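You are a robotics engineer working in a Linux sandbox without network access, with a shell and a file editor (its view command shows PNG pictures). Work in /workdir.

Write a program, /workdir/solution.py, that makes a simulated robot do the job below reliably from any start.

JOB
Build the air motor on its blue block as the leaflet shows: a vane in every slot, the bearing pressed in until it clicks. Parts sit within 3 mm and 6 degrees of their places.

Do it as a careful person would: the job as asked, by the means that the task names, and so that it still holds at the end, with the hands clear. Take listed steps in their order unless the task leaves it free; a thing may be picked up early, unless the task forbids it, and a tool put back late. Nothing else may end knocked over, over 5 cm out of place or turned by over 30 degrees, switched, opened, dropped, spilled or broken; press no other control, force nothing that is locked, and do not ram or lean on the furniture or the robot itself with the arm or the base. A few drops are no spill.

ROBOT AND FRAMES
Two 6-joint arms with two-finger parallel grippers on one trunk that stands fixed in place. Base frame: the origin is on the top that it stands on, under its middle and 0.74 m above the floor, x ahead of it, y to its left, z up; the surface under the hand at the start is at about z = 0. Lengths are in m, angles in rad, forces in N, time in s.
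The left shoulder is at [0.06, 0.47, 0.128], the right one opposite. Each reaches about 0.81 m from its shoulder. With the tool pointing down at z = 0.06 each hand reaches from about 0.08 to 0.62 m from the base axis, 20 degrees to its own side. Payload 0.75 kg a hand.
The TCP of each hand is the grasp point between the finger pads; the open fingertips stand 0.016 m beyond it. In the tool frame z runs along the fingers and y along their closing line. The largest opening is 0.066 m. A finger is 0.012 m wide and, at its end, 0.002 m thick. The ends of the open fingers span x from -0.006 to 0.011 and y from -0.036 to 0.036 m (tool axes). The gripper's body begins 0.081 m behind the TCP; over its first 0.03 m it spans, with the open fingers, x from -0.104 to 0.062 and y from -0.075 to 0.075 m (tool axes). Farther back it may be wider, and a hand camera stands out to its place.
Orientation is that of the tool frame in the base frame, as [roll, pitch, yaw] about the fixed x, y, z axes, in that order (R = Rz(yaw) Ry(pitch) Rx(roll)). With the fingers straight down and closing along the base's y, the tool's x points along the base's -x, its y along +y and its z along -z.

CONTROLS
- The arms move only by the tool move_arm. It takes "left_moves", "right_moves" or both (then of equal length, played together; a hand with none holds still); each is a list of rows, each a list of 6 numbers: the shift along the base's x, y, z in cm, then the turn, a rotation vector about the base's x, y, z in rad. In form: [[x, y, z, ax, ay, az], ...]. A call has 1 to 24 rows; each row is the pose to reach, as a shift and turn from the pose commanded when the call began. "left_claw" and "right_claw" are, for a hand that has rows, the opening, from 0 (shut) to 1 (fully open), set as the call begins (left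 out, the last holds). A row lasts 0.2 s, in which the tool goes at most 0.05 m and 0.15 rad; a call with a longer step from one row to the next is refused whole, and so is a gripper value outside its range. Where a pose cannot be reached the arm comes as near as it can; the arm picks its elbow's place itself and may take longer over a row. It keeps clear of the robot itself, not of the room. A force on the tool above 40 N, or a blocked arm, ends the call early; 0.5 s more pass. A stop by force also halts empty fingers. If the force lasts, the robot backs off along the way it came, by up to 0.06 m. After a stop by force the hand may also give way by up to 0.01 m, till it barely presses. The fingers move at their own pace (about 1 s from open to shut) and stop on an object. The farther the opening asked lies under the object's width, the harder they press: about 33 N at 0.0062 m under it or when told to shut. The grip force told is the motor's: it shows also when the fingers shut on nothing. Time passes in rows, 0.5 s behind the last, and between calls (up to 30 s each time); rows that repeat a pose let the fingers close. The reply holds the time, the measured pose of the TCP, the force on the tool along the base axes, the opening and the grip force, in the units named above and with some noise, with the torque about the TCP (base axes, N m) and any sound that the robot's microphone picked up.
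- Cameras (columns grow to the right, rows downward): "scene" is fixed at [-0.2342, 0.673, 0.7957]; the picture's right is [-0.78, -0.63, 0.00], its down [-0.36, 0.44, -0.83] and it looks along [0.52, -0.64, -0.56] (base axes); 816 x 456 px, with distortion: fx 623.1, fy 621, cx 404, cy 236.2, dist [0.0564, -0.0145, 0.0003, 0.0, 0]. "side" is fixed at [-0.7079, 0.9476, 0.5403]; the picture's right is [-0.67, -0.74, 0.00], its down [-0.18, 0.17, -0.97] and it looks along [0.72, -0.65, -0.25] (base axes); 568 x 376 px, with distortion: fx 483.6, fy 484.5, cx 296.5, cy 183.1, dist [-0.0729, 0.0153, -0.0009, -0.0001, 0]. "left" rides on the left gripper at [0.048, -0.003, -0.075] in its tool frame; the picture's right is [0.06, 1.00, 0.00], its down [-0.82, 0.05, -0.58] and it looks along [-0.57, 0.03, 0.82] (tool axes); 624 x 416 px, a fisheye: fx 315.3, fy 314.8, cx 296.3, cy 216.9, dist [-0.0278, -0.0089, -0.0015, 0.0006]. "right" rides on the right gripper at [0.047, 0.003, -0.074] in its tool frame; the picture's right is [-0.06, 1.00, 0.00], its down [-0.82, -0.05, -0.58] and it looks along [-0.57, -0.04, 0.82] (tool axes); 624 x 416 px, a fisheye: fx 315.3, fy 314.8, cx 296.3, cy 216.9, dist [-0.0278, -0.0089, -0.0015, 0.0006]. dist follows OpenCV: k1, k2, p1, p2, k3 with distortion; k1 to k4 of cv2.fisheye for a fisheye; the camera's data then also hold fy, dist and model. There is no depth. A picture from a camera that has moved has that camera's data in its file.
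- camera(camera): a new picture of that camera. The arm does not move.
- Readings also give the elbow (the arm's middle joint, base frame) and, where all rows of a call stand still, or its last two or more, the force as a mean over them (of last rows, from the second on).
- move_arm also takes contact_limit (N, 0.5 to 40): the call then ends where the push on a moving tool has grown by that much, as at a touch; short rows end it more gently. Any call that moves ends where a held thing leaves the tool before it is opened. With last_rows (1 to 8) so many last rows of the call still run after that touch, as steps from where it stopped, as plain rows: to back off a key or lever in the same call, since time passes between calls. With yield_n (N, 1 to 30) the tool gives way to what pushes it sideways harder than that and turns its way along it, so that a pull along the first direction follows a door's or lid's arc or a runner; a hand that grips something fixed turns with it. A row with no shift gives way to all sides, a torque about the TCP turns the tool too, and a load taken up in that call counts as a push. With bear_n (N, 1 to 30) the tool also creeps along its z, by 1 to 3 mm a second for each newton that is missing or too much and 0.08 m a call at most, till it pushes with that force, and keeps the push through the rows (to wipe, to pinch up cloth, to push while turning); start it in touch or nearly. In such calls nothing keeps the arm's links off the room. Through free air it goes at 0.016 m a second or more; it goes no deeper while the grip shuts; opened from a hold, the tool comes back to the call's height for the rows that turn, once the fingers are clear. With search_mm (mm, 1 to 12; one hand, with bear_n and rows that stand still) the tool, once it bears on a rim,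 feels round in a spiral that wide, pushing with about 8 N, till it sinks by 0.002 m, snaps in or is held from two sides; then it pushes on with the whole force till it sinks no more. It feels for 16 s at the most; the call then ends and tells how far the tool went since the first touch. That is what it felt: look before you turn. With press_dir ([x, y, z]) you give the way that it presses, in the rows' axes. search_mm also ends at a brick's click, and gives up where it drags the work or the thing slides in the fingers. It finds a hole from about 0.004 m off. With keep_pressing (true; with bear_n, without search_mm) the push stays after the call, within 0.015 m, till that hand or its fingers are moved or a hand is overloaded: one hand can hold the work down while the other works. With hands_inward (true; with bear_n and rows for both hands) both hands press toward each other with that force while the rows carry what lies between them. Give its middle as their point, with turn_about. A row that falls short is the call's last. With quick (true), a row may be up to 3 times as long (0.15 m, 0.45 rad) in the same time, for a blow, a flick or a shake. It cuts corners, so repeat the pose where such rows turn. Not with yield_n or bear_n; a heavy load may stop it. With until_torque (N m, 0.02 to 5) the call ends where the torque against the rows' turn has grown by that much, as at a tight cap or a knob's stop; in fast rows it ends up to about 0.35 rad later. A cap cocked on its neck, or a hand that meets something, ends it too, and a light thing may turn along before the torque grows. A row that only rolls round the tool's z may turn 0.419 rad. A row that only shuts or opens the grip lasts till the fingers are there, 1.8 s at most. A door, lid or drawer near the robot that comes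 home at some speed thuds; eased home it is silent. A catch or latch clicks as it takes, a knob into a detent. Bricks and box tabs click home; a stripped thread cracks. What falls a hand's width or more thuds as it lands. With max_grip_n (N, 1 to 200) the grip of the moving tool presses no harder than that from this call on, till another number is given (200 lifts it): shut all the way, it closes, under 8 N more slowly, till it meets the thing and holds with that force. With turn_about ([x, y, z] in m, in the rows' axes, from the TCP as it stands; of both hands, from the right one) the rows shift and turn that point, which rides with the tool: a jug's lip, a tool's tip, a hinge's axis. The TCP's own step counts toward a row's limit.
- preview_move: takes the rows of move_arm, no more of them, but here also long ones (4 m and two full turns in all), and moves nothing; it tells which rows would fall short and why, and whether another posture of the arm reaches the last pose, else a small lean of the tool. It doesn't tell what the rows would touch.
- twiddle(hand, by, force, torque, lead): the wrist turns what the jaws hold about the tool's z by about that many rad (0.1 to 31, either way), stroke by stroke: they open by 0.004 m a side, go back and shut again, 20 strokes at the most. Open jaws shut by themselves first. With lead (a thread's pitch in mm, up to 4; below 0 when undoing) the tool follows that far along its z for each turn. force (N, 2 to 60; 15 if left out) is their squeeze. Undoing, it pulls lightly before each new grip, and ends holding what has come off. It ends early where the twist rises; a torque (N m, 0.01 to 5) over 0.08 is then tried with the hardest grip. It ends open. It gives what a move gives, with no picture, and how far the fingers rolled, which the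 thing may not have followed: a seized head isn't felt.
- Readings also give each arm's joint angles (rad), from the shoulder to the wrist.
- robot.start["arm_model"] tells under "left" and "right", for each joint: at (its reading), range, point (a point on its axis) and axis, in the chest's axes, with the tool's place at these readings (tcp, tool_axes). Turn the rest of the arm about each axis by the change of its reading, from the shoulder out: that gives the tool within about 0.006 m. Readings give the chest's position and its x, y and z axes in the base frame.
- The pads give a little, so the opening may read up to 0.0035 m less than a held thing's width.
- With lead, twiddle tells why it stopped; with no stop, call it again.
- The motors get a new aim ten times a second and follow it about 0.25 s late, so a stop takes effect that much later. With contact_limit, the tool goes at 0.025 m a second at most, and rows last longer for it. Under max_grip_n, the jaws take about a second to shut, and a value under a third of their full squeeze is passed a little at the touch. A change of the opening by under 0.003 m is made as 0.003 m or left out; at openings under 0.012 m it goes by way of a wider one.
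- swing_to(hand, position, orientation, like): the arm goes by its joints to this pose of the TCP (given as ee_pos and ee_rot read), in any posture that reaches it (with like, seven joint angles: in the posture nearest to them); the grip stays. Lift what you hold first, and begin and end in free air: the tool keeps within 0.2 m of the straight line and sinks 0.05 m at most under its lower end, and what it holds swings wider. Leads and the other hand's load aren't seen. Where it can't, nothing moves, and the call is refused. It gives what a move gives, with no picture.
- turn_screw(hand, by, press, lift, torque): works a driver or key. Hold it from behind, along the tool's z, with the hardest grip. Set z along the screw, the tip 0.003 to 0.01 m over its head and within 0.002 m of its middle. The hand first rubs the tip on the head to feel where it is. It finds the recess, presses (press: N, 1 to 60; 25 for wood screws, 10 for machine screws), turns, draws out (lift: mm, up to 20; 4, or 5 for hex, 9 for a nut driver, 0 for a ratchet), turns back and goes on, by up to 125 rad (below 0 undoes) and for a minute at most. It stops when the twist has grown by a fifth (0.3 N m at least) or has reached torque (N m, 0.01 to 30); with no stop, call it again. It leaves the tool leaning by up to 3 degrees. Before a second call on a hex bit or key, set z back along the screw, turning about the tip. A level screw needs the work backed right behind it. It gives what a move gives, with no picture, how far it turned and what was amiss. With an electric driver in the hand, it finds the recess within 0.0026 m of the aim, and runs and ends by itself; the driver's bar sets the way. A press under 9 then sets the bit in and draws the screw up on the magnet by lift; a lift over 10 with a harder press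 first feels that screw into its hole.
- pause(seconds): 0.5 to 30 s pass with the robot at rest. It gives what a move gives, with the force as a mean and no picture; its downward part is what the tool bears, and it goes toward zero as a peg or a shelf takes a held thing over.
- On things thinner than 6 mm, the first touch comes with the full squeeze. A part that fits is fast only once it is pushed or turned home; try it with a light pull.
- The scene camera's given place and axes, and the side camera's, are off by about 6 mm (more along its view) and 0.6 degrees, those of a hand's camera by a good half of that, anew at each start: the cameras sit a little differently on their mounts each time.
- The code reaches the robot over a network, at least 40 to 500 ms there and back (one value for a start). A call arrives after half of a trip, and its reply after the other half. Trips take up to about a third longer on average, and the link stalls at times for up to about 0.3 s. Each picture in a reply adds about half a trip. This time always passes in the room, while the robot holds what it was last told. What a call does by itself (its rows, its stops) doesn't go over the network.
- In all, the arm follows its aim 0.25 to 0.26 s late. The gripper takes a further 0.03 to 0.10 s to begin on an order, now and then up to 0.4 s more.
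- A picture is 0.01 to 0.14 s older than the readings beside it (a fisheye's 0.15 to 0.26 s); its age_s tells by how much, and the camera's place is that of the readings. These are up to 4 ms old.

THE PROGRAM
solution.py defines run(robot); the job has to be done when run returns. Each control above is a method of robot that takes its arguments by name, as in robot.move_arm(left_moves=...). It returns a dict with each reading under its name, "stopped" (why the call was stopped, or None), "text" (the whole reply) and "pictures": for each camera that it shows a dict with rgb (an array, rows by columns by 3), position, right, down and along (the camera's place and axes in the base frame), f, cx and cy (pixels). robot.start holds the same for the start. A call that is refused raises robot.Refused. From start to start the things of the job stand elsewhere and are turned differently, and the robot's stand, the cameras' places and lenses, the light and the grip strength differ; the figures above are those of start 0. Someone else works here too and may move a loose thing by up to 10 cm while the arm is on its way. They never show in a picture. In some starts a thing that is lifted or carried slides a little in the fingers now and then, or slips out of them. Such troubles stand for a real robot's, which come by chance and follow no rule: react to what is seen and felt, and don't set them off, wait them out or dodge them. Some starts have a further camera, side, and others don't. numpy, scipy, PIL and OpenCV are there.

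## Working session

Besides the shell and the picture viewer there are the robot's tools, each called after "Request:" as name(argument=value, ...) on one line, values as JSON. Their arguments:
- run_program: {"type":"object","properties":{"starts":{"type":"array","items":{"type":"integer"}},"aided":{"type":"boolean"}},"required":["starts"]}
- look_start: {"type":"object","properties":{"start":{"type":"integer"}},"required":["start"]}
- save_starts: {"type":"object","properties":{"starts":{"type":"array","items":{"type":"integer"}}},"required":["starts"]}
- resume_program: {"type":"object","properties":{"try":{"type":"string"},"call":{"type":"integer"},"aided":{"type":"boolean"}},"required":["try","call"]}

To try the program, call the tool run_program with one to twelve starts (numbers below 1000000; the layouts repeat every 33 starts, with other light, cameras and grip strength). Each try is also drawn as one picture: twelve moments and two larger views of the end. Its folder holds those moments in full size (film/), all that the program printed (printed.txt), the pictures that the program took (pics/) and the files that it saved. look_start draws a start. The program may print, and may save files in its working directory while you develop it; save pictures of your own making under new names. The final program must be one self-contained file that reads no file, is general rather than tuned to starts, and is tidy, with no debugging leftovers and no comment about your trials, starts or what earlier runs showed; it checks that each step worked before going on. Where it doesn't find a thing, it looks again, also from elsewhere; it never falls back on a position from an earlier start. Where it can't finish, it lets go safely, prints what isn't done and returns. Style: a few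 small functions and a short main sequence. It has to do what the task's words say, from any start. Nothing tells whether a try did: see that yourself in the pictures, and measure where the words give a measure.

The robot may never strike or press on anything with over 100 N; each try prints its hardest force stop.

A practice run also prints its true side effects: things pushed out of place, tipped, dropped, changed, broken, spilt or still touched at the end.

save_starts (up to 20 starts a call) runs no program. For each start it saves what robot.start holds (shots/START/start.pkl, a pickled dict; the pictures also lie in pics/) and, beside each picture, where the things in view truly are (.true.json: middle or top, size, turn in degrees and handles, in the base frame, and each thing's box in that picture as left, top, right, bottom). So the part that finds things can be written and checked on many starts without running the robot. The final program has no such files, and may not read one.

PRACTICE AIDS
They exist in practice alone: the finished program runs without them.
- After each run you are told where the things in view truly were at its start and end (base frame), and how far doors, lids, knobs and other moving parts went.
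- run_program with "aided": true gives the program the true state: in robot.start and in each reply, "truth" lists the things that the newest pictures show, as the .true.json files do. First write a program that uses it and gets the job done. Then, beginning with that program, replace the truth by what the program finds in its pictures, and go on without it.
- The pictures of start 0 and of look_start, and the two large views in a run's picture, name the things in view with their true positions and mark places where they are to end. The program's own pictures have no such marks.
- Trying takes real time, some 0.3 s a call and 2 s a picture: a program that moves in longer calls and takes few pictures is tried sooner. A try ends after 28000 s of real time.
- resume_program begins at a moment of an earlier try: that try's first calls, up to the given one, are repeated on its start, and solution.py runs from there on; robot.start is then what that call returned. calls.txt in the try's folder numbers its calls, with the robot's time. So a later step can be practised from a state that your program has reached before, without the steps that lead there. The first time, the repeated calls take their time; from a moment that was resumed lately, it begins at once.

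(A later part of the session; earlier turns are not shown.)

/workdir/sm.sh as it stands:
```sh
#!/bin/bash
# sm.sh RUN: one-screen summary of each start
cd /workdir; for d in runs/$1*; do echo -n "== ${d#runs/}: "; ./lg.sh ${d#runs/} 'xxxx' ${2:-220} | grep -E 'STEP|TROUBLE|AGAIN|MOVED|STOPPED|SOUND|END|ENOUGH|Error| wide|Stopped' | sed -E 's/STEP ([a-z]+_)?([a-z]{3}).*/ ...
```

Request:
run_program(starts=[283,284,287,288,289,290,291,292,293,294,295,296], aided=true)

```text
start 283: the program ran to its end; ended at 871 s after 480 calls; force stops 0; side effects: none; picture: runs/087_start283/film.png
truly, at the start (base frame, m): motor bench block middle [0.42, 0.122, 0.017], turned -180.0 degrees; motor cylinder middle [0.327, -0.195, 0.023], turned -167.0 degrees; dowel pin middle [0.152, 0.224, 0.039], turned -93.0 degrees; motor rotor middle [0.281, 0.13, 0.042], turned 101.0 degrees; rotor vane middle [0.132, -0.044, 0.028], turned 24.0 degrees; rotor vane middle [0.146, -0.077, 0.028], turned 24.0 degrees; rotor vane middle [0.161, -0.11, 0.028], turned 24.0 degrees; rotor vane middle [0.175, -0.143, 0.028], turned 24.0 degrees; rotor vane middle [0.19, -0.175, 0.028], turned 24.0 degrees; rotor vane middle [0.204, -0.208, 0.028], turned 24.0 degrees; front end plate middle [0.128, 0.062, 0.006], turned -95.0 degrees; ball bearing middle [0.46, -0.265, 0.004], turned -54.0 degrees; vane holder middle [0.168, -0.126, 0.009], turned -66.0 degrees; rotor holder middle [0.154, 0.262, 0.01], turned -93.0 degrees; air motor leaflet middle [0.599, 0.006, 0.133], turned -90.0 degrees
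truly, at the end (base frame, m): motor bench block middle [0.42, 0.122, 0.017], turned 180.0 degrees; motor cylinder middle [0.419, 0.121, 0.053], turned -179.0 degrees; dowel pin middle [0.42, 0.097, 0.048], turned 30.0 degrees; motor rotor middle [0.419, 0.121, 0.061], turned 120.0 degrees; rotor vane middle [0.411, 0.136, 0.052], turned 120.0 degrees; rotor vane middle [0.406, 0.122, 0.052], turned 179.0 degrees; rotor vane middle [0.412, 0.109, 0.052], turned 58.0 degrees; rotor vane middle [0.427, 0.134, 0.052], turned 60.0 degrees; rotor vane middle [0.19, -0.177, 0.028], turned 24.0 degrees; rotor vane middle [0.204, -0.21, 0.028], turned 24.0 degrees; front end plate middle [0.128, 0.062, 0.006], turned -95.0 degrees; ball bearing middle [0.46, -0.265, 0.004], turned -54.0 degrees

start 284: the program ran to its end; ended at 1272 s after 668 calls; force stops 0; side effects: none; picture: runs/087_start284/film.png
truly, at the start (base frame, m): motor bench block middle [0.363, -0.245, 0.017], turned 53.0 degrees; motor cylinder middle [0.348, 0.101, 0.023], turned 86.0 degrees; dowel pin middle [0.256, 0.192, 0.039], turned -60.0 degrees; motor rotor middle [0.136, -0.009, 0.042], turned 63.0 degrees; rotor vane middle [0.173, -0.146, 0.028], turned -26.0 degrees; rotor vane middle [0.158, -0.179, 0.028], turned -26.0 degrees; rotor vane middle [0.142, -0.211, 0.028], turned -26.0 degrees; rotor vane middle [0.126, -0.244, 0.028], turned -26.0 degrees; rotor vane middle [0.111, -0.276, 0.028], turned -26.0 degrees; rotor vane middle [0.095, -0.309, 0.028], turned -26.0 degrees; front end plate middle [0.363, -0.014, 0.006], turned -125.0 degrees; ball bearing middle [0.251, -0.326, 0.004], turned -172.0 degrees; air motor leaflet middle [0.566, -0.07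, 0.133], turned -89.0 degrees; rotor holder middle [0.237, 0.225, 0.01], turned -60.0 degrees; vane holder middle [0.134, -0.227, 0.009], turned -116.0 degrees
truly, at the end (base frame, m): motor bench block middle [0.363, -0.245, 0.017], turned 53.0 degrees; motor cylinder middle [0.363, -0.246, 0.053], turned 53.0 degrees; dowel pin middle [0.343, -0.231, 0.048], turned -162.0 degrees; motor rotor middle [0.363, -0.245, 0.061], turned -127.0 degrees; rotor vane middle [0.369, -0.258, 0.052], turned 115.0 degrees; rotor vane middle [0.354, -0.256, 0.052], turned -124.0 degrees; rotor vane middle [0.378, -0.247, 0.052], turned -4.0 degrees; rotor vane middle [0.348, -0.243, 0.052], turned 176.0 degrees; rotor vane middle [0.357, -0.232, 0.052], turned -65.0 degrees; rotor vane middle [0.372, -0.232, 0.052], turned -124.0 degrees; front end plate middle [0.363, -0.245, 0.081], turned 55.0 degrees; ball bearing middle [0.363, -0.245, 0.085], turned -145.0 degrees

start 287: the program ran to its end; ended at 1048 s after 592 calls; force stops 0; side effects: none; picture: runs/087_start287/film.png
truly, at the start (base frame, m): motor bench block middle [0.287, 0.052, 0.017], turned -116.0 degrees; motor cylinder middle [0.419, 0.089, 0.023], turned -14.0 degrees; dowel pin middle [0.197, 0.206, 0.039], turned -103.0 degrees; motor rotor middle [0.295, 0.17, 0.042], turned 104.0 degrees; rotor vane middle [0.282, -0.105, 0.028], turned -6.0 degrees; rotor vane middle [0.278, -0.141, 0.028], turned -6.0 degrees; rotor vane middle [0.275, -0.177, 0.028], turned -6.0 degrees; rotor vane middle [0.271, -0.213, 0.028], turned -6.0 degrees; rotor vane middle [0.268, -0.249, 0.028], turned -6.0 degrees; rotor vane middle [0.264, -0.284, 0.028], turned -6.0 degrees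; front end plate middle [0.429, -0.32, 0.006], turned -7.0 degrees; ball bearing middle [0.425, -0.04, 0.004], turned -38.0 degrees; vane holder middle [0.273, -0.195, 0.009], turned -96.0 degrees; rotor holder middle [0.206, 0.243, 0.01], turned -103.0 degrees; air motor leaflet middle [0.609, -0.083, 0.133], turned -90.0 degrees
truly, at the end (base frame, m): motor bench block middle [0.287, 0.052, 0.017], turned -116.0 degrees; motor cylinder middle [0.358, 0.272, 0.023], turned -88.0 degrees; motor rotor middle [0.295, 0.17, 0.042], turned 104.0 degrees; rotor vane middle [0.282, -0.105, 0.028], turned -6.0 degrees; rotor vane middle [0.278, -0.141, 0.028], turned -6.0 degrees; rotor vane middle [0.275, -0.177, 0.028], turned -6.0 degrees; rotor vane middle [0.271, -0.213, 0.028], turned -6.0 degrees; rotor vane middle [0.268, -0.249, 0.028], turned -6.0 degrees; rotor vane middle [0.264, -0.284, 0.028], turned -6.0 degrees; front end plate middle [0.429, -0.32, 0.006], turned -7.0 degrees; ball bearing middle [0.425, -0.04, 0.004], turned -38.0 degrees; rotor holder middle [0.205, 0.241, 0.01], turned -103.0 degrees

start 288: the program ran to its end; ended at 1303 s after 617 calls; force stops 0; side effects: none; picture: runs/087_start288/film.png
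truly, at the start (base frame, m): motor bench block middle [0.324, -0.096, 0.017], turned -97.0 degrees; motor cylinder middle [0.236, 0.072, 0.023], turned -72.0 degrees; dowel pin middle [0.193, 0.202, 0.039], turned -63.0 degrees; motor rotor middle [0.137, 0.014, 0.042], turned -129.0 degrees; rotor vane middle [0.177, -0.093, 0.028], turned 1.0 degrees; rotor vane middle [0.178, -0.129, 0.028], turned 1.0 degrees; rotor vane middle [0.178, -0.165, 0.028], turned 1.0 degrees; rotor vane middle [0.179, -0.201, 0.028], turned 1.0 degrees; rotor vane middle [0.179, -0.237, 0.028], turned 1.0 degrees; rotor vane middle [0.18, -0.273, 0.028], turned 1.0 degrees; front end plate middle [0.351, -0.402, 0.006], turned 77.0 degrees; ball bearing middle [0.05, -0.115, 0.004], turned -97.0 degrees; rotor holder middle [0.176, 0.236, 0.01], turned -63.0 degrees; vane holder middle [0.178, -0.183, 0.009], turned -89.0 degrees
truly, at the end (base frame, m): motor bench block middle [0.324, -0.096, 0.017], turned -97.0 degrees; motor cylinder middle [0.324, -0.096, 0.053], turned -96.0 degrees; dowel pin middle [0.348, -0.099, 0.048], turned -7.0 degrees; motor rotor middle [0.324, -0.095, 0.061], turned -155.0 degrees; rotor vane middle [0.322, -0.112, 0.052], turned 83.0 degrees; rotor vane middle [0.31, -0.102, 0.052], turned 23.0 degrees; rotor vane middle [0.312, -0.088, 0.052], turned -36.0 degrees; rotor vane middle [0.335, -0.104, 0.052], turned 145.0 degrees; rotor vane middle [0.336, -0.09, 0.052], turned -155.0 degrees; rotor vane middle [0.325, -0.079, 0.052], turned -96.0 degrees; front end plate middle [0.324, -0.095, 0.081], turned -96.0 degrees; ball bearing middle [0.324, -0.095, 0.085], turned -134.0 degrees; fuse stand middle [0.225, 0.84, 0.007], turned 0.0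 degrees

start 289: the program ran to its end; ended at 1407 s after 719 calls; force stops 0; side effects: none; picture: runs/087_start289/film.png
truly, at the start (base frame, m): motor bench block middle [0.293, 0.02, 0.017], turned -144.0 degrees; motor cylinder middle [0.287, -0.219, 0.023], turned -133.0 degrees; dowel pin middle [0.279, 0.205, 0.039], turned -85.0 degrees; motor rotor middle [0.142, 0.16, 0.042], turned -133.0 degrees; rotor vane middle [0.082, -0.125, 0.028], turned 19.0 degrees; rotor vane middle [0.094, -0.159, 0.028], turned 19.0 degrees; rotor vane middle [0.105, -0.194, 0.028], turned 19.0 degrees; rotor vane middle [0.117, -0.228, 0.028], turned 19.0 degrees; rotor vane middle [0.129, -0.262, 0.028], turned 19.0 degrees; rotor vane middle [0.14, -0.296, 0.028], turned 19.0 degrees; front end plate middle [0.194, -0.421, 0.006], turned -159.0 degrees; ball bearing middle [0.36, -0.407, 0.004], turned -137.0 degrees; air motor leaflet middle [0.544, -0.032, 0.133], turned -93.0 degrees; rotor holder middle [0.276, 0.243, 0.01], turned -85.0 degrees; vane holder middle [0.111, -0.211, 0.009], turned -71.0 degrees
truly, at the end (base frame, m): motor bench block middle [0.293, 0.02, 0.017], turned -144.0 degrees; motor cylinder middle [0.293, 0.019, 0.053], turned -144.0 degrees; motor rotor middle [0.293, 0.019, 0.061], turned -144.0 degrees; rotor vane middle [0.282, 0.011, 0.052], turned 36.0 degrees; rotor vane middle [0.294, 0.005, 0.052], turned 95.0 degrees; rotor vane middle [0.291, 0.035, 0.052], turned 95.0 degrees; rotor vane middle [0.306, 0.029, 0.052], turned 38.0 degrees; rotor vane middle [0.279, 0.026, 0.052], turned -23.0 degrees; rotor vane middle [0.306, 0.013, 0.052], turned -23.0 degrees; front end plate middle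 [0.293, 0.019, 0.081], turned -144.0 degrees; ball bearing middle [0.293, 0.019, 0.085], turned -40.0 degrees; fuse stand middle [0.225, 0.84, 0.007], turned 0.0 degrees; rotor holder middle [0.278, 0.243, 0.01], turned -84.0 degrees

start 290: the program ran to its end; ended at 1147 s after 623 calls; force stops 0; side effects: none; picture: runs/087_start290/film.png
truly, at the start (base frame, m): motor bench block middle [0.14, 0.022, 0.017], turned 8.0 degrees; motor cylinder middle [0.307, -0.025, 0.023], turned 65.0 degrees; dowel pin middle [0.371, 0.173, 0.039], turned -112.0 degrees; motor rotor middle [0.15, 0.152, 0.042], turned -112.0 degrees; rotor vane middle [0.146, -0.217, 0.028], turned 11.0 degrees; rotor vane middle [0.153, -0.253, 0.028], turned 11.0 degrees; rotor vane middle [0.16, -0.288, 0.028], turned 11.0 degrees; rotor vane middle [0.167, -0.323, 0.028], turned 11.0 degrees; rotor vane middle [0.174, -0.358, 0.028], turned 11.0 degrees; rotor vane middle [0.181, -0.394, 0.028], turned 11.0 degrees; front end plate middle [0.411, 0.089, 0.006], turned 90.0 degrees; ball bearing middle [0.341, -0.233, 0.004], turned -100.0 degrees; rotor holder middle [0.385, 0.208, 0.01], turned -112.0 degrees; air motor leaflet middle [0.587, -0.069, 0.133], turned -88.0 degrees; vane holder middle [0.164, -0.305, 0.009], turned -79.0 degrees
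truly, at the end (base frame, m): motor bench block middle [0.14, 0.022, 0.017], turned 8.0 degrees; motor cylinder middle [0.14, 0.022, 0.053], turned 9.0 degrees; dowel pin middle [0.136, 0.046, 0.048], turned -140.0 degrees; motor rotor middle [0.14, 0.022, 0.061], turned -111.0 degrees; rotor vane middle [0.135, 0.009, 0.052], turned 68.0 degrees; rotor vane middle [0.149, 0.011, 0.052], turned 129.0 degrees; rotor vane middle [0.126, 0.02, 0.052], turned 9.0 degrees; rotor vane middle [0.154, 0.024, 0.052], turned 9.0 degrees; rotor vane middle [0.145, 0.035, 0.052], turned -113.0 degrees; rotor vane middle [0.131, 0.032, 0.052], turned 129.0 degrees; front end plate middle [0.14, 0.021, 0.081], turned 9.0 degrees; ball bearing middle [0.14, 0.021, 0.085], turned -90.0 degrees; fuse stand middle [0.275, 0.79, 0.007], turned 0.0 degrees; vane holder middle [0.169, -0.303, 0.009], turned -78.0 degrees

start 291: the program ran to its end; ended at 933 s after 451 calls; force stops 0; side effects: none; picture: runs/087_start291/film.png
truly, at the start (base frame, m): motor bench block middle [0.337, 0.061, 0.017], turned -123.0 degrees; motor cylinder middle [0.195, 0.019, 0.023], turned 22.0 degrees; dowel pin middle [0.233, 0.223, 0.039], turned -115.0 degrees; motor rotor middle [0.106, 0.168, 0.042], turned -157.0 degrees; rotor vane middle [0.138, -0.223, 0.028], turned 26.0 degrees; rotor vane middle [0.153, -0.255, 0.028], turned 26.0 degrees; rotor vane middle [0.169, -0.287, 0.028], turned 26.0 degrees; rotor vane middle [0.185, -0.319, 0.028], turned 26.0 degrees; rotor vane middle [0.201, -0.352, 0.028], turned 26.0 degrees; rotor vane middle [0.217, -0.384, 0.028], turned 26.0 degrees; front end plate middle [0.256, -0.112, 0.006], turned -163.0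 degrees; ball bearing middle [0.119, -0.02, 0.004], turned 161.0 degrees; vane holder middle [0.177, -0.303, 0.009], turned -64.0 degrees; air motor leaflet middle [0.575, 0.03, 0.133], turned -90.0 degrees; rotor holder middle [0.248, 0.258, 0.01], turned -115.0 degrees
truly, at the end (base frame, m): motor bench block middle [0.337, 0.061, 0.017], turned -123.0 degrees; motor cylinder middle [0.337, 0.061, 0.053], turned -123.0 degrees; dowel pin middle [0.358, 0.048, 0.048], turned 175.0 degrees; motor rotor middle [0.337, 0.06, 0.061], turned -120.0 degrees; rotor vane middle [0.33, 0.048, 0.052], turned 59.0 degrees; rotor vane middle [0.344, 0.048, 0.052], turned 120.0 degrees; rotor vane middle [0.344, 0.072, 0.052], turned 60.0 degrees; rotor vane middle [0.188, -0.319, 0.028], turned 25.0 degrees; rotor vane middle [0.203, -0.352, 0.028], turned 25.0 degrees; rotor vane middle [0.219, -0.384, 0.028], turned 25.0 degrees; front end plate middle [0.256, -0.112, 0.006], turned -163.0 degrees; ball bearing middle [0.119, -0.02, 0.004], turned 161.0 degrees; vane holder middle [0.18, -0.303, 0.009], turned -65.0 degrees; fuse stand middle [0.225, 0.84, 0.007], turned 0.0 degrees; rotor holder middle [0.248, 0.257, 0.01], turned -115.0 degrees

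start 292: the program ran to its end; ended at 1155 s after 607 calls; force stops 0; side effects: none; picture: runs/087_start292/film.png
truly, at the start (base frame, m): motor bench block middle [0.182, -0.015, 0.017], turned 90.0 degrees; motor cylinder middle [0.046, 0.155, 0.023], turned 156.0 degrees; dowel pin middle [0.303, 0.236, 0.039], turned -70.0 degrees; motor rotor middle [0.345, 0.151, 0.042], turned 10.0 degrees; rotor vane middle [0.254, -0.139, 0.028], turned -25.0 degrees; rotor vane middle [0.239, -0.172, 0.028], turned -25.0 degrees; rotor vane middle [0.224, -0.205, 0.028], turned -25.0 degrees; rotor vane middle [0.209, -0.237, 0.028], turned -25.0 degrees; rotor vane middle [0.194, -0.27, 0.028], turned -25.0 degrees; rotor vane middle [0.178, -0.303, 0.028], turned -25.0 degrees; front end plate middle [0.341, 0.018, 0.006], turned 56.0 degrees; ball bearing middle [0.349, -0.318, 0.004], turned 36.0 degrees; vane holder middle [0.216, -0.221, 0.009], turned -115.0 degrees; rotor holder middle [0.29, 0.272, 0.01], turned -70.0 degrees; air motor leaflet middle [0.575, -0.124, 0.133], turned -95.0 degrees
truly, at the end (base frame, m): motor bench block middle [0.182, -0.015, 0.017], turned 90.0 degrees; motor cylinder middle [0.182, -0.015, 0.053], turned 91.0 degrees; dowel pin middle [0.158, -0.015, 0.048], turned -29.0 degrees; motor rotor middle [0.182, -0.015, 0.061], turned -32.0 degrees; rotor vane middle [0.183, -0.001, 0.052], turned 88.0 degrees; rotor vane middle [0.196, -0.008, 0.052], turned -151.0 degrees; rotor vane middle [0.17, -0.007, 0.052], turned -32.0 degrees; rotor vane middle [0.194, -0.022, 0.052], turned 148.0 degrees; rotor vane middle [0.17, -0.022, 0.052], turned 28.0 degrees; rotor vane middle [0.182, -0.031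, 0.052], turned -91.0 degrees; front end plate middle [0.182, -0.014, 0.081], turned 90.0 degrees; ball bearing middle [0.182, -0.014, 0.085], turned 67.0 degrees; rotor holder middle [0.29, 0.271, 0.01], turned -70.0 degrees

start 293: the program ran to its end; ended at 1459 s after 659 calls; force stops 0; side effects: none; picture: runs/087_start293/film.png
truly, at the start (base frame, m): motor bench block middle [0.177, 0.034, 0.017], turned 163.0 degrees; motor cylinder middle [0.394, 0.058, 0.023], turned -16.0 degrees; dowel pin middle [0.119, 0.25, 0.039], turned -84.0 degrees; motor rotor middle [0.108, 0.177, 0.042], turned 30.0 degrees; rotor vane middle [0.083, -0.087, 0.028], turned 30.0 degrees; rotor vane middle [0.101, -0.118, 0.028], turned 30.0 degrees; rotor vane middle [0.119, -0.149, 0.028], turned 30.0 degrees; rotor vane middle [0.138, -0.18, 0.028], turned 30.0 degrees; rotor vane middle [0.156, -0.211, 0.028], turned 30.0 degrees; rotor vane middle [0.174, -0.243, 0.028], turned 30.0 degrees; front end plate middle [0.297, -0.153, 0.006], turned 13.0 degrees; ball bearing middle [0.31, -0.345, 0.004], turned 137.0 degrees; air motor leaflet middle [0.57, 0.093, 0.133], turned -90.0 degrees; vane holder middle [0.128, -0.165, 0.009], turned -60.0 degrees; rotor holder middle [0.115, 0.288, 0.01], turned -84.0 degrees
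truly, at the end (base frame, m): motor bench block middle [0.177, 0.034, 0.017], turned 163.0 degrees; motor cylinder middle [0.177, 0.034, 0.053], turned 162.0 degrees; motor rotor middle [0.177, 0.034, 0.061], turned 162.0 degrees; rotor vane middle [0.189, 0.029, 0.052], turned 162.0 degrees; rotor vane middle [0.179, 0.02, 0.052], turned 102.0 degrees; rotor vane middle [0.166, 0.024, 0.052], turned 41.0 degrees; rotor vane middle [0.163, 0.038, 0.052], turned -17.0 degrees; front end plate middle [0.177, 0.034, 0.081], turned 162.0 degrees; ball bearing middle [0.177, 0.034, 0.085], turned -150.0 degrees; rotor holder middle [0.115, 0.287, 0.01], turned -84.0 degrees

start 294: the program ran to its end; ended at 1335 s after 620 calls; force stops 0; side effects: none; picture: runs/087_start294/film.png
truly, at the start (base frame, m): motor bench block middle [0.18, 0.068, 0.017], turned -103.0 degrees; motor cylinder middle [0.321, -0.006, 0.023], turned -8.0 degrees; dowel pin middle [0.206, 0.246, 0.039], turned -82.0 degrees; motor rotor middle [0.382, 0.1, 0.042], turned -61.0 degrees; rotor vane middle [0.218, -0.163, 0.028], turned -34.0 degrees; rotor vane middle [0.198, -0.193, 0.028], turned -34.0 degrees; rotor vane middle [0.178, -0.223, 0.028], turned -34.0 degrees; rotor vane middle [0.158, -0.253, 0.028], turned -34.0 degrees; rotor vane middle [0.138, -0.283, 0.028], turned -34.0 degrees; rotor vane middle [0.118, -0.313, 0.028], turned -34.0 degrees; front end plate middle [0.341, -0.267, 0.006], turned -62.0 degrees; ball bearing middle [0.394, 0.026, 0.004], turned -35.0 degrees; air motor leaflet middle [0.592, 0.051, 0.133], turned -89.0 degrees; vane holder middle [0.168, -0.238, 0.009], turned -124.0 degrees; rotor holder middle [0.201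, 0.283, 0.01], turned -82.0 degrees
truly, at the end (base frame, m): motor bench block middle [0.18, 0.068, 0.017], turned -103.0 degrees; motor cylinder middle [0.18, 0.068, 0.053], turned -103.0 degrees; dowel pin middle [0.204, 0.063, 0.048], turned 166.0 degrees; motor rotor middle [0.18, 0.068, 0.061], turned -43.0 degrees; rotor vane middle [0.168, 0.078, 0.052], turned -43.0 degrees; rotor vane middle [0.193, 0.072, 0.052], turned -164.0 degrees; rotor vane middle [0.183, 0.081, 0.052], turned -104.0 degrees; rotor vane middle [0.166, 0.064, 0.052], turned -163.0 degrees; rotor vane middle [0.176, 0.054, 0.052], turned 76.0 degrees; rotor vane middle [0.19, 0.058, 0.052], turned 137.0 degrees; front end plate middle [0.179, 0.068, 0.081], turned -102.0 degrees; ball bearing middle [0.179, 0.068, 0.085], turned -45.0 degrees; rotor holder middle [0.2, 0.283, 0.01], turned -82.0 degrees

start 295: the program ran to its end; ended at 1313 s after 799 calls; force stops 0; side effects: none; picture: runs/087_start295/film.png
truly, at the start (base frame, m): motor bench block middle [0.221, -0.144, 0.017], turned 132.0 degrees; motor cylinder middle [0.357, -0.359, 0.023], turned 115.0 degrees; dowel pin middle [0.28, 0.05, 0.039], turned -89.0 degrees; motor rotor middle [0.368, 0.077, 0.042], turned -152.0 degrees; rotor vane middle [0.249, -0.333, 0.028], turned -11.0 degrees; rotor vane middle [0.242, -0.368, 0.028], turned -11.0 degrees; rotor vane middle [0.236, -0.403, 0.028], turned -11.0 degrees; rotor vane middle [0.229, -0.439, 0.028], turned -11.0 degrees; rotor vane middle [0.222, -0.474, 0.028], turned -11.0 degrees; rotor vane middle [0.215, -0.509, 0.028], turned -11.0 degrees; front end plate middle [0.411, -0.133, 0.006], turned 75.0 degrees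; ball bearing middle [0.339, -0.277, 0.004], turned -74.0 degrees; vane holder middle [0.232, -0.421, 0.009], turned -101.0 degrees; fuse stand middle [0.275, 0.69, 0.007], turned 0.0 degrees; air motor leaflet middle [0.595, -0.226, 0.133], turned -87.0 degrees
truly, at the end (base frame, m): motor bench block middle [0.221, -0.144, 0.017], turned 132.0 degrees; motor cylinder middle [0.221, -0.145, 0.053], turned 130.0 degrees; dowel pin middle [0.202, -0.16, 0.048], turned -104.0 degrees; motor rotor middle [0.221, -0.144, 0.061], turned -165.0 degrees; rotor vane middle [0.224, -0.131, 0.052], turned 75.0 degrees; rotor vane middle [0.234, -0.14, 0.052], turned -167.0 degrees; rotor vane middle [0.211, -0.134, 0.052], turned -46.0 degrees; rotor vane middle [0.231, -0.154, 0.052], turned 134.0 degrees; rotor vane middle [0.207, -0.147, 0.052], turned 14.0 degrees; rotor vane middle [0.217, -0.158, 0.052], turned 72.0 degrees; front end plate middle [0.221, -0.144, 0.081], turned 132.0 degrees; ball bearing middle [0.221, -0.144, 0.085], turned -32.0 degrees; vane holder middle [0.238, -0.424, 0.009], turned -101.0 degrees; fuse stand middle [0.275, 0.69, 0.007], turned 0.0 degrees

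start 296: the program ran to its end; ended at 1378 s after 663 calls; force stops 0; side effects: none; picture: runs/087_start296/film.png
truly, at the start (base frame, m): motor bench block middle [0.373, -0.225, 0.017], turned 8.0 degrees; motor cylinder middle [0.411, -0.1, 0.023], turned 23.0 degrees; dowel pin middle [0.387, 0.162, 0.039], turned -94.0 degrees; motor rotor middle [0.192, 0.019, 0.042], turned -164.0 degrees; rotor vane middle [0.087, -0.19, 0.028], turned 32.0 degrees; rotor vane middle [0.106, -0.221, 0.028], turned 32.0 degrees; rotor vane middle [0.125, -0.251, 0.028], turned 32.0 degrees; rotor vane middle [0.144, -0.282, 0.028], turned 32.0 degrees; rotor vane middle [0.163, -0.313, 0.028], turned 32.0 degrees; rotor vane middle [0.182, -0.343, 0.028], turned 32.0 degrees; front end plate middle [0.322, 0.051, 0.006], turned -53.0 degrees; ball bearing middle [0.278, -0.122, 0.004], turned -43.0 degrees; vane holder middle [0.134, -0.267, 0.009], turned -58.0 degrees; rotor holder middle [0.39, 0.2, 0.01], turned -94.0 degrees; fuse stand middle [0.275, 0.79, 0.007], turned 0.0 degrees
truly, at the end (base frame, m): motor bench block middle [0.373, -0.225, 0.017], turned 8.0 degrees; motor cylinder middle [0.373, -0.225, 0.053], turned 7.0 degrees; dowel pin middle [0.37, -0.201, 0.048], turned 159.0 degrees; motor rotor middle [0.373, -0.225, 0.061], turned -171.0 degrees; rotor vane middle [0.368, -0.238, 0.052], turned 68.0 degrees; rotor vane middle [0.359, -0.227, 0.052], turned 8.0 degrees; rotor vane middle [0.364, -0.213, 0.052], turned -51.0 degrees; rotor vane middle [0.382, -0.236, 0.052], turned 129.0 degrees; rotor vane middle [0.388, -0.223, 0.052], turned -172.0 degrees; rotor vane middle [0.379, -0.211, 0.052], turned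 -112.0 degrees; front end plate middle [0.374, -0.225, 0.081], turned 6.0 degrees; ball bearing middle [0.374, -0.225, 0.085], turned -91.0 degrees; fuse stand middle [0.275, 0.79, 0.007], turned 0.0 degrees; vane holder middle [0.136, -0.262, 0.009], turned -57.0 degrees
```

```bash
cd /workdir; cp final_v17a.py solution.py; cat sm2.sh lg.sh; ./sm2.sh 087 | cut -c1-260
```

```text
#!/bin/bash
cd /workdir; ./sm.sh $1 | sed -E 's/\[[0-9]+ c[0-9]+\] ?//g; s/\(52,([0-9.]+),0\)/\1/g; s/MOVED ([a-z ]+) \[[^;]*;/MV \1;/g; s/ove;bea;par;//; s/(cyl|rot|pla|bea) \[-?[01] -?[01] (53|61|81|85)\] -?[0-9]+\/0,//g; s/AGAIN/A/g' | cut -c1-${2:-600}
#!/bin/bash
# lg.sh RUN[_startN] [grep -v pattern] [width]: short log
f=$(ls -d /workdir/runs/$1* | tail -1)/log.txt
[ -d /workdir/runs/$1 ] && f=/workdir/runs/$1/log.txt
sed -E 's/np.float64\(([^)]*)\)/\1/g; s/(\[[0-9]+ c[0-9]+\])+(\[[0-9]+ c[0-9]+\])/\2/; s/ +/ /g; s/\[ /[/g; s/, /,/g; s/\. / /g; s/\.\]/]/g; s/ \]/]/g' $f | grep -Ev "${2:-^ down|^ width}" | cut -c1-${3:-190}
== 087_start283: pin;cyl;pin;rot;rot;van;van;van;van;!a vane has missed its slot;!a vane has missed its slot;!a vane has missed its slot;!a vane has missed its slot;Stopped;END 480 1389 [pin [0 25 48] -150/1,[13.9,14.0,15.3,16.6]];
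== 087_start284: pin;cyl;pin;rot;rot;van;van;van;van;van;van;van;pla;bea;bea;snap;END 668 2182 [pin [-1 24 48] 145/1,[14.2,14.3,14.3,15.1,15.1,15.8]];
== 087_start287: pin;cyl; A; A; A; A;A; A;A; A;!cylinder does not go in;w;!pin and the cylinder cannot be seen;w; A;w;w;!pin cannot be seen;w; A;w; A;w; A;w; A;w; A;w; A; A; A;!cylinder does not go in;Stopped;END 592 1785 [pin [3 26 55] -86/6,[]];
== 087_start288: pin;cyl;pin;rot;rot;van;van;van;van;van;van;van;pla;bea;bea;snap;END 617 2092 [pin [0 24 48] 90/1,[13.4,13.6,14.4,15.2,16.1,17.0]];
== 087_start289: pin;A;A;cyl; A;pin;rot;rot;van;van;van;van;van;van;van;pla;bea;bea;snap;END 719 2322 [pin [1 25 48] 0/1,[14.2,14.8,15.0,15.1,15.2,15.8]];
== 087_start290: pin;cyl;pin;rot;rot;van;van;van;van;van;van;van;pla;bea;bea;snap;END 623 1942 [pin [-1 24 48] -148/0,[13.5,13.9,13.9,14.1,14.1,14.2];
== 087_start291: pin;cyl;pin;rot;rot;van;van;van;!a vane has missed its slot;!a vane has missed its slot;!a vane has missed its slot;!a vane has missed its slot;Stopped;END 451 1466 [pin [-1 25 48] -62/0,[13.0,14.8,14.8]];
== 087_start292: pin;cyl;pin;rot;rot;van;van;van;van;van;van;van;pla;bea;bea;snap;END 607 1950 [pin [0 24 48] -119/1,[13.9,13.9,14.0,14.4,15.7,16.0]];
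== 087_start293: pin;cyl; A;pin;w;rot;w;rot;van;w;van;van;van;van;van;van;pla;SLIP;!front plate has slipped from the fingers;w;bea;bea;snap;END 659 2346 [[13.0,14.1,14.6,14.9,16.3]];
== 087_start294: pin;cyl;pin;rot;rot;van;van;van;van;van;van;van;pla;bea;bea;snap;END 620 2189 [pin [-1 25 48] -90/1,[13.3,13.6,14.1,14.6,14.6,15.6]];
== 087_start295: pin;w;w;cyl; A; A;w; A;w;w; A;!cylinder cannot be seen in the fingers;!cylinder cannot be seen in the fingers;w; A;w; A;pin;rot;w;rot;van;van;van;van;van;van; A;van;pla;bea;bea;snap;END 799 2354 [pin [1 25 48] 123/0,[13.3,13.6,14.1,14.1,14.3,1
== 087_start296: pin;cyl;pin;rot;rot;van;van;van;van;van;van;van;pla;MV front end plate;w;!front plate cannot be seen;bea;bea;snap;END 663 2184 [pin [0 24 48] 150/1,[13.9,14.1,14.2,15.0,15.1,15.2]];
```

```bash
cd /workdir && for s in 283 291; do ./lg.sh 087_start$s 'truth|guesses|settle|round|width' 170 | grep -B14 -m1 TROUBLE; echo; done; python t95.py 087
```

```text
 slot costs [8.02 8.37 inf inf inf inf 4.4 4.1 inf inf inf inf] [0,1,8,9,10,11]
[165 c418] spot vane holder True 130 115 [0.12 -0.85] true-off [1 -1] 0
plan vane right 8.03 lean 0.9 [1.68 0.07 2.44 -1.33 0.89 2.34] [1.01 0.8 0.93 0.05 0.57 -0.03]
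[169 c430] holder stays 0.88
 held 47 47 [1.11 -0.2 -0.04 19.25 0.22] true [-1 -0 -0] tilt 0
 peek vane 47 47 [-0.08 0.02 -0.04 1.88 -2.06] true [0 -2 -2] tilt 5 
[175 c441] lower vane 41.0 [0.5 -0.4 2.4 6.5 1.3] 0.5 [(16,16),(7,5),(49,33),(80,62),(15,15)] true [1 -2 -1] tilt 4
[176 c443] lower vane 34.0 [1.3 0.2 3.8 6.8 4.4] 0.0 [(18,18),(11,10),(59,37),(90,62),(9,9)] true [0 -1 -1] tilt 4
[177 c445] lower vane 29.0 [0.7 -0.2 0.9 3.8 -6] 0.8 [(24,24),(13,11),(85,50),(86,66),(2,2)] true [0 -1 -1] tilt 2
 sunk [-0.15 -0.19 29.86 3.82 -6.04] 0.0 152 0 [7.1,9.7,6.7]
 before [(82,12.5,2)]
[178 c450] ends [-5.5 17.3 -5.5 -5.5 -5.5 -5.5] 20.0 [(52,13.9,0),(52,14.0,0),(52,15.3,0),(52,16.6,0)]
[179 c453] ends [-5.5 16.9 12.1 12.9 -5.5 -5.5] 30.0 [(52,13.9,0),(52,14.0,0),(52,15.3,0),(52,16.6,0)]
[180 c456] ends [-5.5 16.9 14.1 12.9 -5.5 -5.5] 31.0 [(52,13.9,0),(52,14.0,0),(52,15.3,0),(52,16.6,0)]
TROUBLE set_vane a vane has missed its slot

[160 c388] spot vane holder True 130 98 [1.77 0.89] true-off [5 5] -1
plan vane right 4.85 lean 0.6 [1.49 -0.49 2.79 -0.92 0.73 1.68] [1.11 0.61 1.16 -0.11 0.85 0.1]
[164 c401] holder stays 0.88
 held 46 46 [0.9 -0.05 -0.19 19.92 -6.19] true [-4 -6 -0] tilt 1
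 peek vane 46 46 [0.06 -0.05 -0.1 1.79 -4.16] true [-1 -8 -0] tilt 6 
[170 c413] lower vane 41.0 [1.2 0.2 -1.1 4.6 7.1] -0.2 [(37,37),(13,9),(75,55),(92,66),(15,15)] true [-2 -7 -1] tilt 4
[171 c415] lower vane 34.0 [0.9 0.2 -0.2 6.2 5.7] -0.7 [(36,36),(13,9),(82,57),(93,70),(9,9)] true [-2 -7 -1] tilt 4
[172 c417] lower vane 29.0 [0.9 0.2 2.9 5 1.5] -2.9 [(37,37),(13,9),(85,56),(93,71),(8,8)] true [-1 -6 -2] tilt 4
 sunk [0.22 -0.04 27.66 4.76 -0.29] 0.0 92 0 [10.1,16.8,2.8]
 soft 0.0027 3.3
 before [(79,13.0,0)]
[173 c424] ends [-5.5 -5.5 -5.5 -5.5 13.7 -5.5] 28.0 [(52,13.0,0),(52,14.8,0),(52,14.8,0)]
[174 c426] ends [-5.5 -5.5 -5.5 14.1 13.3 -5.5] 31.0 [(52,13.0,0),(52,14.8,0),(52,14.8,0)]
[175 c429] ends [-5.5 -5.5 -5.5 14.5 13.3 -5.5] 29.0 [(52,13.0,0),(52,14.8,0),(52,14.8,0)]
TROUBLE set_vane a vane has missed its slot

61 cols r dx dy h tilt yaw half bearing lean truetilt
0 20 [13.39 13.82 14.25 14.93 15.11 15.3 ]
60 21 [12.8 13.6 14.2 14.9 16.  17. ]
120 20 [13.3  13.82 14.25 15.62 16.12 19.7 ]
h [((9.3), 10, (14.1), (0.0)), ((11.6), 10, (14.3), (0.0)), ((12.6), 10, (15.5), (0.4)), ((14.0), 10, (14.5), (0.2))]
lean [((0.2), 29, (14.6), (0.14)), ((0.3), 11, (14.7), (0.18))]
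half [((-1.0), 22, (14.7), (0.14)), ((1.0), 19, (14.5), (0.16))]
tilt [((1.0), 4, (15.5), (0.5)), ((2.0), 27, (14.6), (0.07)), ((4.0), 10, (14.3), (0.2))]
dx [((-1.4), 10, (15.0), (0.2)), ((-0.7), 10, (14.4), (0.1)), ((-0.2), 10, (14.6), (0.2)), ((0.0), 10, (14.3), (0.1))]
087_start284 [ 19.7    0.76  -0.32  13.39   4.92  -0.44  -1.   149.     0.15   2.  ]
087_start288 [17.    0.95 -0.4  12.6   5.76 -4.85 -1.   94.    0.15  1.  ]
087_start293 [ 16.3   -0.24  -0.34  23.33   5.42  -0.68   1.   149.     0.3    4.  ]
```

```bash
cd /workdir && ./lg.sh 087_start287 'truth|guesses|width' 200 | sed -n '/STEP set_pin/,/TROUBLE/p' | head -90
```

```text
STEP set_pin
[38 c101] spot pin stand True 90 88 [-0.3 -0.38] true-off [1 -6] 1
plan pin left 2.1 lean 0.15 [-1.12 -0.06 2.32 0.06 0.74 0.24] [-1.03 0.62 1.21 -0.03 1.39 2.12]
[39 c104] settle pin [-1.1 -0.3 11.4 8 -1.5] [(47,46),(45,41)]
[40 c106] settle pin [-0.1 -0.2 0.1 1.8 -0.6] [(49,49),(45,41)]
[41 c109] round [0.35 -1.07 -0.59 2.58 0.96] [(47,47),(45,43)]
 held 42 38 [-0.06 0.07 -0.03 3.07 -0.34] true [-2 6 -0] tilt 1
 peek pin 43 42 [0 0.02 -0.01 2.55 0.3] true [-1 5 -1] tilt 2 
[44 c117] settle pin [0.8 -0.8 6.6 5.1 -1.4] [(107,103),(43,42)]
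[45 c119] settle pin [0.8 0.8 -1.1 1.5 1.6] [(100,93),(43,40)]
[46 c121] settle pin [-1.7 -0.4 1.2 3.5 0.2] [(97,91),(43,40)]
[47 c123] settle pin [1.5 -0.3 -2.6 5.6 2] [(97,90),(36,35)]
 settle pin [-0.7 1.1 0.7 3.3 -2] [(101,95),(43,38)]
 settle pin [-0.4 0.5 1.6 1.2 -1.3] [(102,95),(43,39)]
[50 c129] lower pin 12.4 [0.5 -0.1 -0 3 -3.4] 1.3 [(91,82),(32,31)] true [-1 5 -1] tilt 1
[51 c131] push 0 [-0.21 0.19 12] [-4.07 2.08 -0.5] [4.1,-7.8,13.0] [1 -1 2 -2 -1 3] ['pin [0 25 61] -90/1']
[52 c133] push 2.5 [-0.15 0.13 11.99] [-1.82 1.36 6.29] [1.2,-3.2,10.5] [1 -3 4 -4 -2 5] ['pin [0 25 61] -89/1']
[53 c135] push 5.0 [-0.17 0.14 11.49] [-3.16 0.55 4.75] [-0.8,-0.5,13.1] [2 -5 5 -5 -2 2] ['pin [0 25 60] -89/1']
[54 c137] push 7.5 [-0.2 0.24 10.15] [-3.88 -0.16 -4.01] [2.7,-4.9,15.7] [2 -7 8 -7 -4 1] ['pin [0 25 59] -90/1']
[55 c139] push 7.5 [-0.29 0.32 9.02] [-2.55 -3.24 3.97] [2.6,-4.4,15.4] [3 -9 11 -8 -7 4] ['pin [-1 25 58] -90/1']
[56 c141] push 7.5 [-0.14 -0.25 7.62] [3.4 -1.67 -0.38] [-8.9,12.5,11.2] [3 -12 16 -8 -12 2] ['pin [0 25 57] -90/1']
[57 c143] push 7.5 [0.02 -0.06 6.46] [-0.4 -1.11 -6.51] [5.7,-10.4,18.5] [1 -11 14 -6 -10 1] ['pin [0 25 56] -90/1']
[58 c145] push 7.5 [0.05 -0.03 6.24] [-0.7 -0.41 1.89] [4.7,-7.7,19.8] [1 -11 14 -5 -10 4] ['pin [0 25 56] -90/1']
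[59 c147] push 10.0 [0.07 0.03 5.24] [-1.69 -1.32 2.89] [1.4,-2.2,18.1] [1 -12 13 -5 -9 3] ['pin [0 25 56] -90/1']
[60 c149] push 10.0 [0.05 0.05 5.23] [-0.33 -0.34 -0.84] [-6.0,10.8,15.4] [1 -13 15 -5 -11 2] ['pin [0 25 56] -90/1']
[61 c151] eased [0.1 -0 5.19] [-1.2 2.06 -4.47] [-10.6,15.7,-0.8] ['pin [-1 26 56] -90/2']
[63 c157] placed pin [-0.17 -0.13 4.11 26.68 0.04] [(138,137),(49,39)] ['pin [-1 26 56] -90/2',[]]
CHECKPOINT s4 call 157
STEP set_cylinder
[64 c160] spot cylinder True 144 112 [0.61 -0.13] true-off [2 -4] 2
 relay cylinder [2.18 2.16] 1.3 [array([0.13,0]),array([0.36,0.27])]
plan cylinder left 2.0 lean 0.15 [-0.86 0.59 1.34 0.12 1.06 -0.06] [-1.05 0.49 1.41 -0.06 1.24 1.6]
[65 c163] settle cylinder [-1.5 -0.3 11.5 8.1 4.4] [(143,107)]
[66 c165] settle cylinder [0.5 -0 1.3 1.3 -4.4] [(143,104)]
[67 c168] round [-0.2 1.03 -0.21 2.7 9] [(132,85)]
 held 109 81 [0.15 -0.1 -0.08 6.1 -1.68] true [-3 4 -0] tilt 1
 peek cylinder 110 83 [-0.11 0.02 0.12 14.33 6.77] true [-1 5 -0] tilt 3 (49,44,array([-1.37,26.16,92.6]))
[72 c176] settle cylinder [-0.1 0.4 7.4 1.5 0.7] [(80,78),(110,82)]
[73 c178] settle cylinder [-0.5 0.8 1.5 2.7 -6] [(79,76),(110,83)]
[74 c180] settle cylinder [-0.5 0.5 0.4 2.6 9.6] [(77,74),(110,82)]
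[75 c182] lower cylinder 59.6 [0.1 1 0.4 6.7 5.6] 3.5 [(78,75),(110,85)] true [-2 5 -1] tilt 2
[76 c184] lower cylinder 54.6 [0.3 0 1.8 5.8 -0.6] 4.4 [(79,63),(110,17)] true [0 6 -0] tilt 11
 AGAIN
[79 c187] peek cylinder 102 76 [-6.19 3.12 1.12 232.37 30.02] true [-1 5 -1] tilt 11 (49,42,array([-3.22,31.37,92.22]))
[80 c189] settle cylinder [-0.6 0.9 7.6 3.2 5.5] [(85,79),(102,84)]
[81 c191] settle cylinder [0.1 -0.6 -2.8 6.3 6] [(87,80),(102,78)]
[82 c193] settle cylinder [0.4 -0.3 0.1 2.7 -3.5] [(86,80),(102,83)]
[83 c195] lower cylinder 59.6 [-0.4 -0 2.6 2.3 -1.5] 1.2 [(86,81),(102,85)] true [-2 5 -1] tilt 7
[84 c197] lower cylinder 54.6 [-0.2 1.1 1.6 9.8 -3.1] 7.6 [(89,80),(102,21)] true [-0 6 -1] tilt 4
 AGAIN
[87 c200] peek cylinder 106 83 [-3.86 2.87 0.79 161.21 21.51] true [-1 5 -1] tilt 4 (49,35,array([-3.26,34.37,91.85]))
[88 c202] settle cylinder [0.4 -1.6 7.7 3.7 1.3] [(70,68),(106,84)]
[89 c204] settle cylinder [-0 1.5 -0.5 4.1 2.4] [(79,69),(106,85)]
[90 c206] settle cylinder [-1 -0.3 -3.1 5.7 -1.8] [(81,74),(106,83)]
[91 c208] settle cylinder [-1.4 1.2 -2.1 3.7 5.6] [(81,73),(106,85)]
[92 c210] settle cylinder [-0.5 -0.6 -1.8 4.8 -1.8] [(79,72),(106,85)]
[93 c212] lower cylinder 59.6 [-1 0 -0.7 3 2.9] 1.6 [(82,75),(106,84)] true [-1 5 -1] tilt 9
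[94 c214] lower cylinder 54.6 [1.1 2 4.3 12.5 3.1] 7.1 [(80,75),(106,77)] true [-1 6 -1] tilt 9
 AGAIN
 peek cylinder 106 83 [-0.22 0.17 0.19 3.92 2.41] true [-1 5 -1] tilt 9 (49,39,array([-2.88,34.61,91.83]))
[97 c219] settle cylinder [-1.1 1.7 9 8.6 4.4] [(72,70),(106,82)]
[98 c221] settle cylinder [1.3 -2.4 -5.4 8.9 -2.7] [(74,68),(106,81)]
[99 c223] settle cylinder [-0.1 -0.6 1.4 0.8 -1.2] [(72,69),(106,80)]
[100 c225] settle cylinder [0.1 -1.1 -2.5 5.8 1.2] [(76,69),(106,78)]
[101 c227] settle cylinder [1.2 -0.1 3.2 5.1 -2.9] [(71,69),(106,81)]
[102 c229] settle cylinder [0.2 0.4 2.2 4.1 -3.7] [(73,70),(106,78)]
[103 c231] lower cylinder 59.6 [-0.9 0 -0.3 5.3 -1.6] 3.0 [(80,76),(106,79)] true [-2 5 -0] tilt 9
[104 c233] lower cylinder 54.6 [1.3 0.9 2.9 15.9 1.3] 6.7 [(80,76),(107,21)] true [-1 5 -1] tilt 5
 AGAIN
[107 c236] peek cylinder 117 79 [-2.99 2.07 -0.26 151.64 8.48] true [-1 5 -0] tilt 5 (49,37,array([-2.52,36.36,91.55]))
[109 c238] AGAIN
[112 c241] peek cylinder 104 70 [0.98 -0.58 -6.76 43.76 -4.52] true [-0 5 -1] tilt 14 (49,38,array([-1.91,35.5 ,91.73]))
[113 c243] settle cylinder [-0.3 -0.3 1.3 17.6 -2.9] [(47,44),(104,73)]
[114 c245] settle cylinder [0.6 1.2 5.9 9.8 -5.3] [(44,41),(104,73)]
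[115 c247] settle cylinder [-1.3 0.4 -1.1 3.4 1.4] [(49,45),(104,71)]
[116 c249] settle cylinder [0.6 -0.5 -0.7 2.6 0.7] [(46,44),(104,71)]
[117 c251] lower cylinder 59.6 [0.5 0 0.7 3.8 -0.4] -0.6 [(52,49),(104,74)] true [-1 5 0] tilt 11
[118 c253] lower cylinder 54.6 [1.1 -0.5 3.1 17.5 -5.2] 7.4 [(52,48),(104,32)] true [-1 6 -0] tilt 9
 AGAIN
 peek cylinder 105 68 [-1.41 0.92 0.5 37.24 -0.52] true [-1 5 0] tilt 9 (49,40,array([-1.67,35.62,91.72]))
[121 c258] settle cylinder [-0.8 -0.1 10.9 8.2 -3.2] [(40,38),(105,72)]
[122 c260] settle cylinder [0.3 0.5 -0.7 2.8 -0.9] [(43,40),(105,73)]
[123 c262] settle cylinder [0.1 -0.8 -4.5 10.9 0.6] [(46,44),(105,73)]
[124 c264] settle cylinder [0.4 -0.8 -6.3 12.3 1.6] [(46,43),(105,72)]
[126 c266] AGAIN
[129 c269] peek cylinder 103 84 [-0.55 0.12 -3.52 22.24 6.89] true [-2 4 -2] tilt 11 (49,39,array([-1 ,35.52,91.75]))
[130 c272] settle block [-0.8 1 6.7 5.4 -3.1] [(58,36)]
[131 c274] settle block [0.9 0.3 -5.2 11.5 -0.8] [(65,34)]
[132 c276] settle block [-1.6 0.8 3.9 6.4 0.7] [(61,38)]
[133 c278] settle block [0.3 -0.6 4.2 5.2 -5.1] [(58,37)]
```

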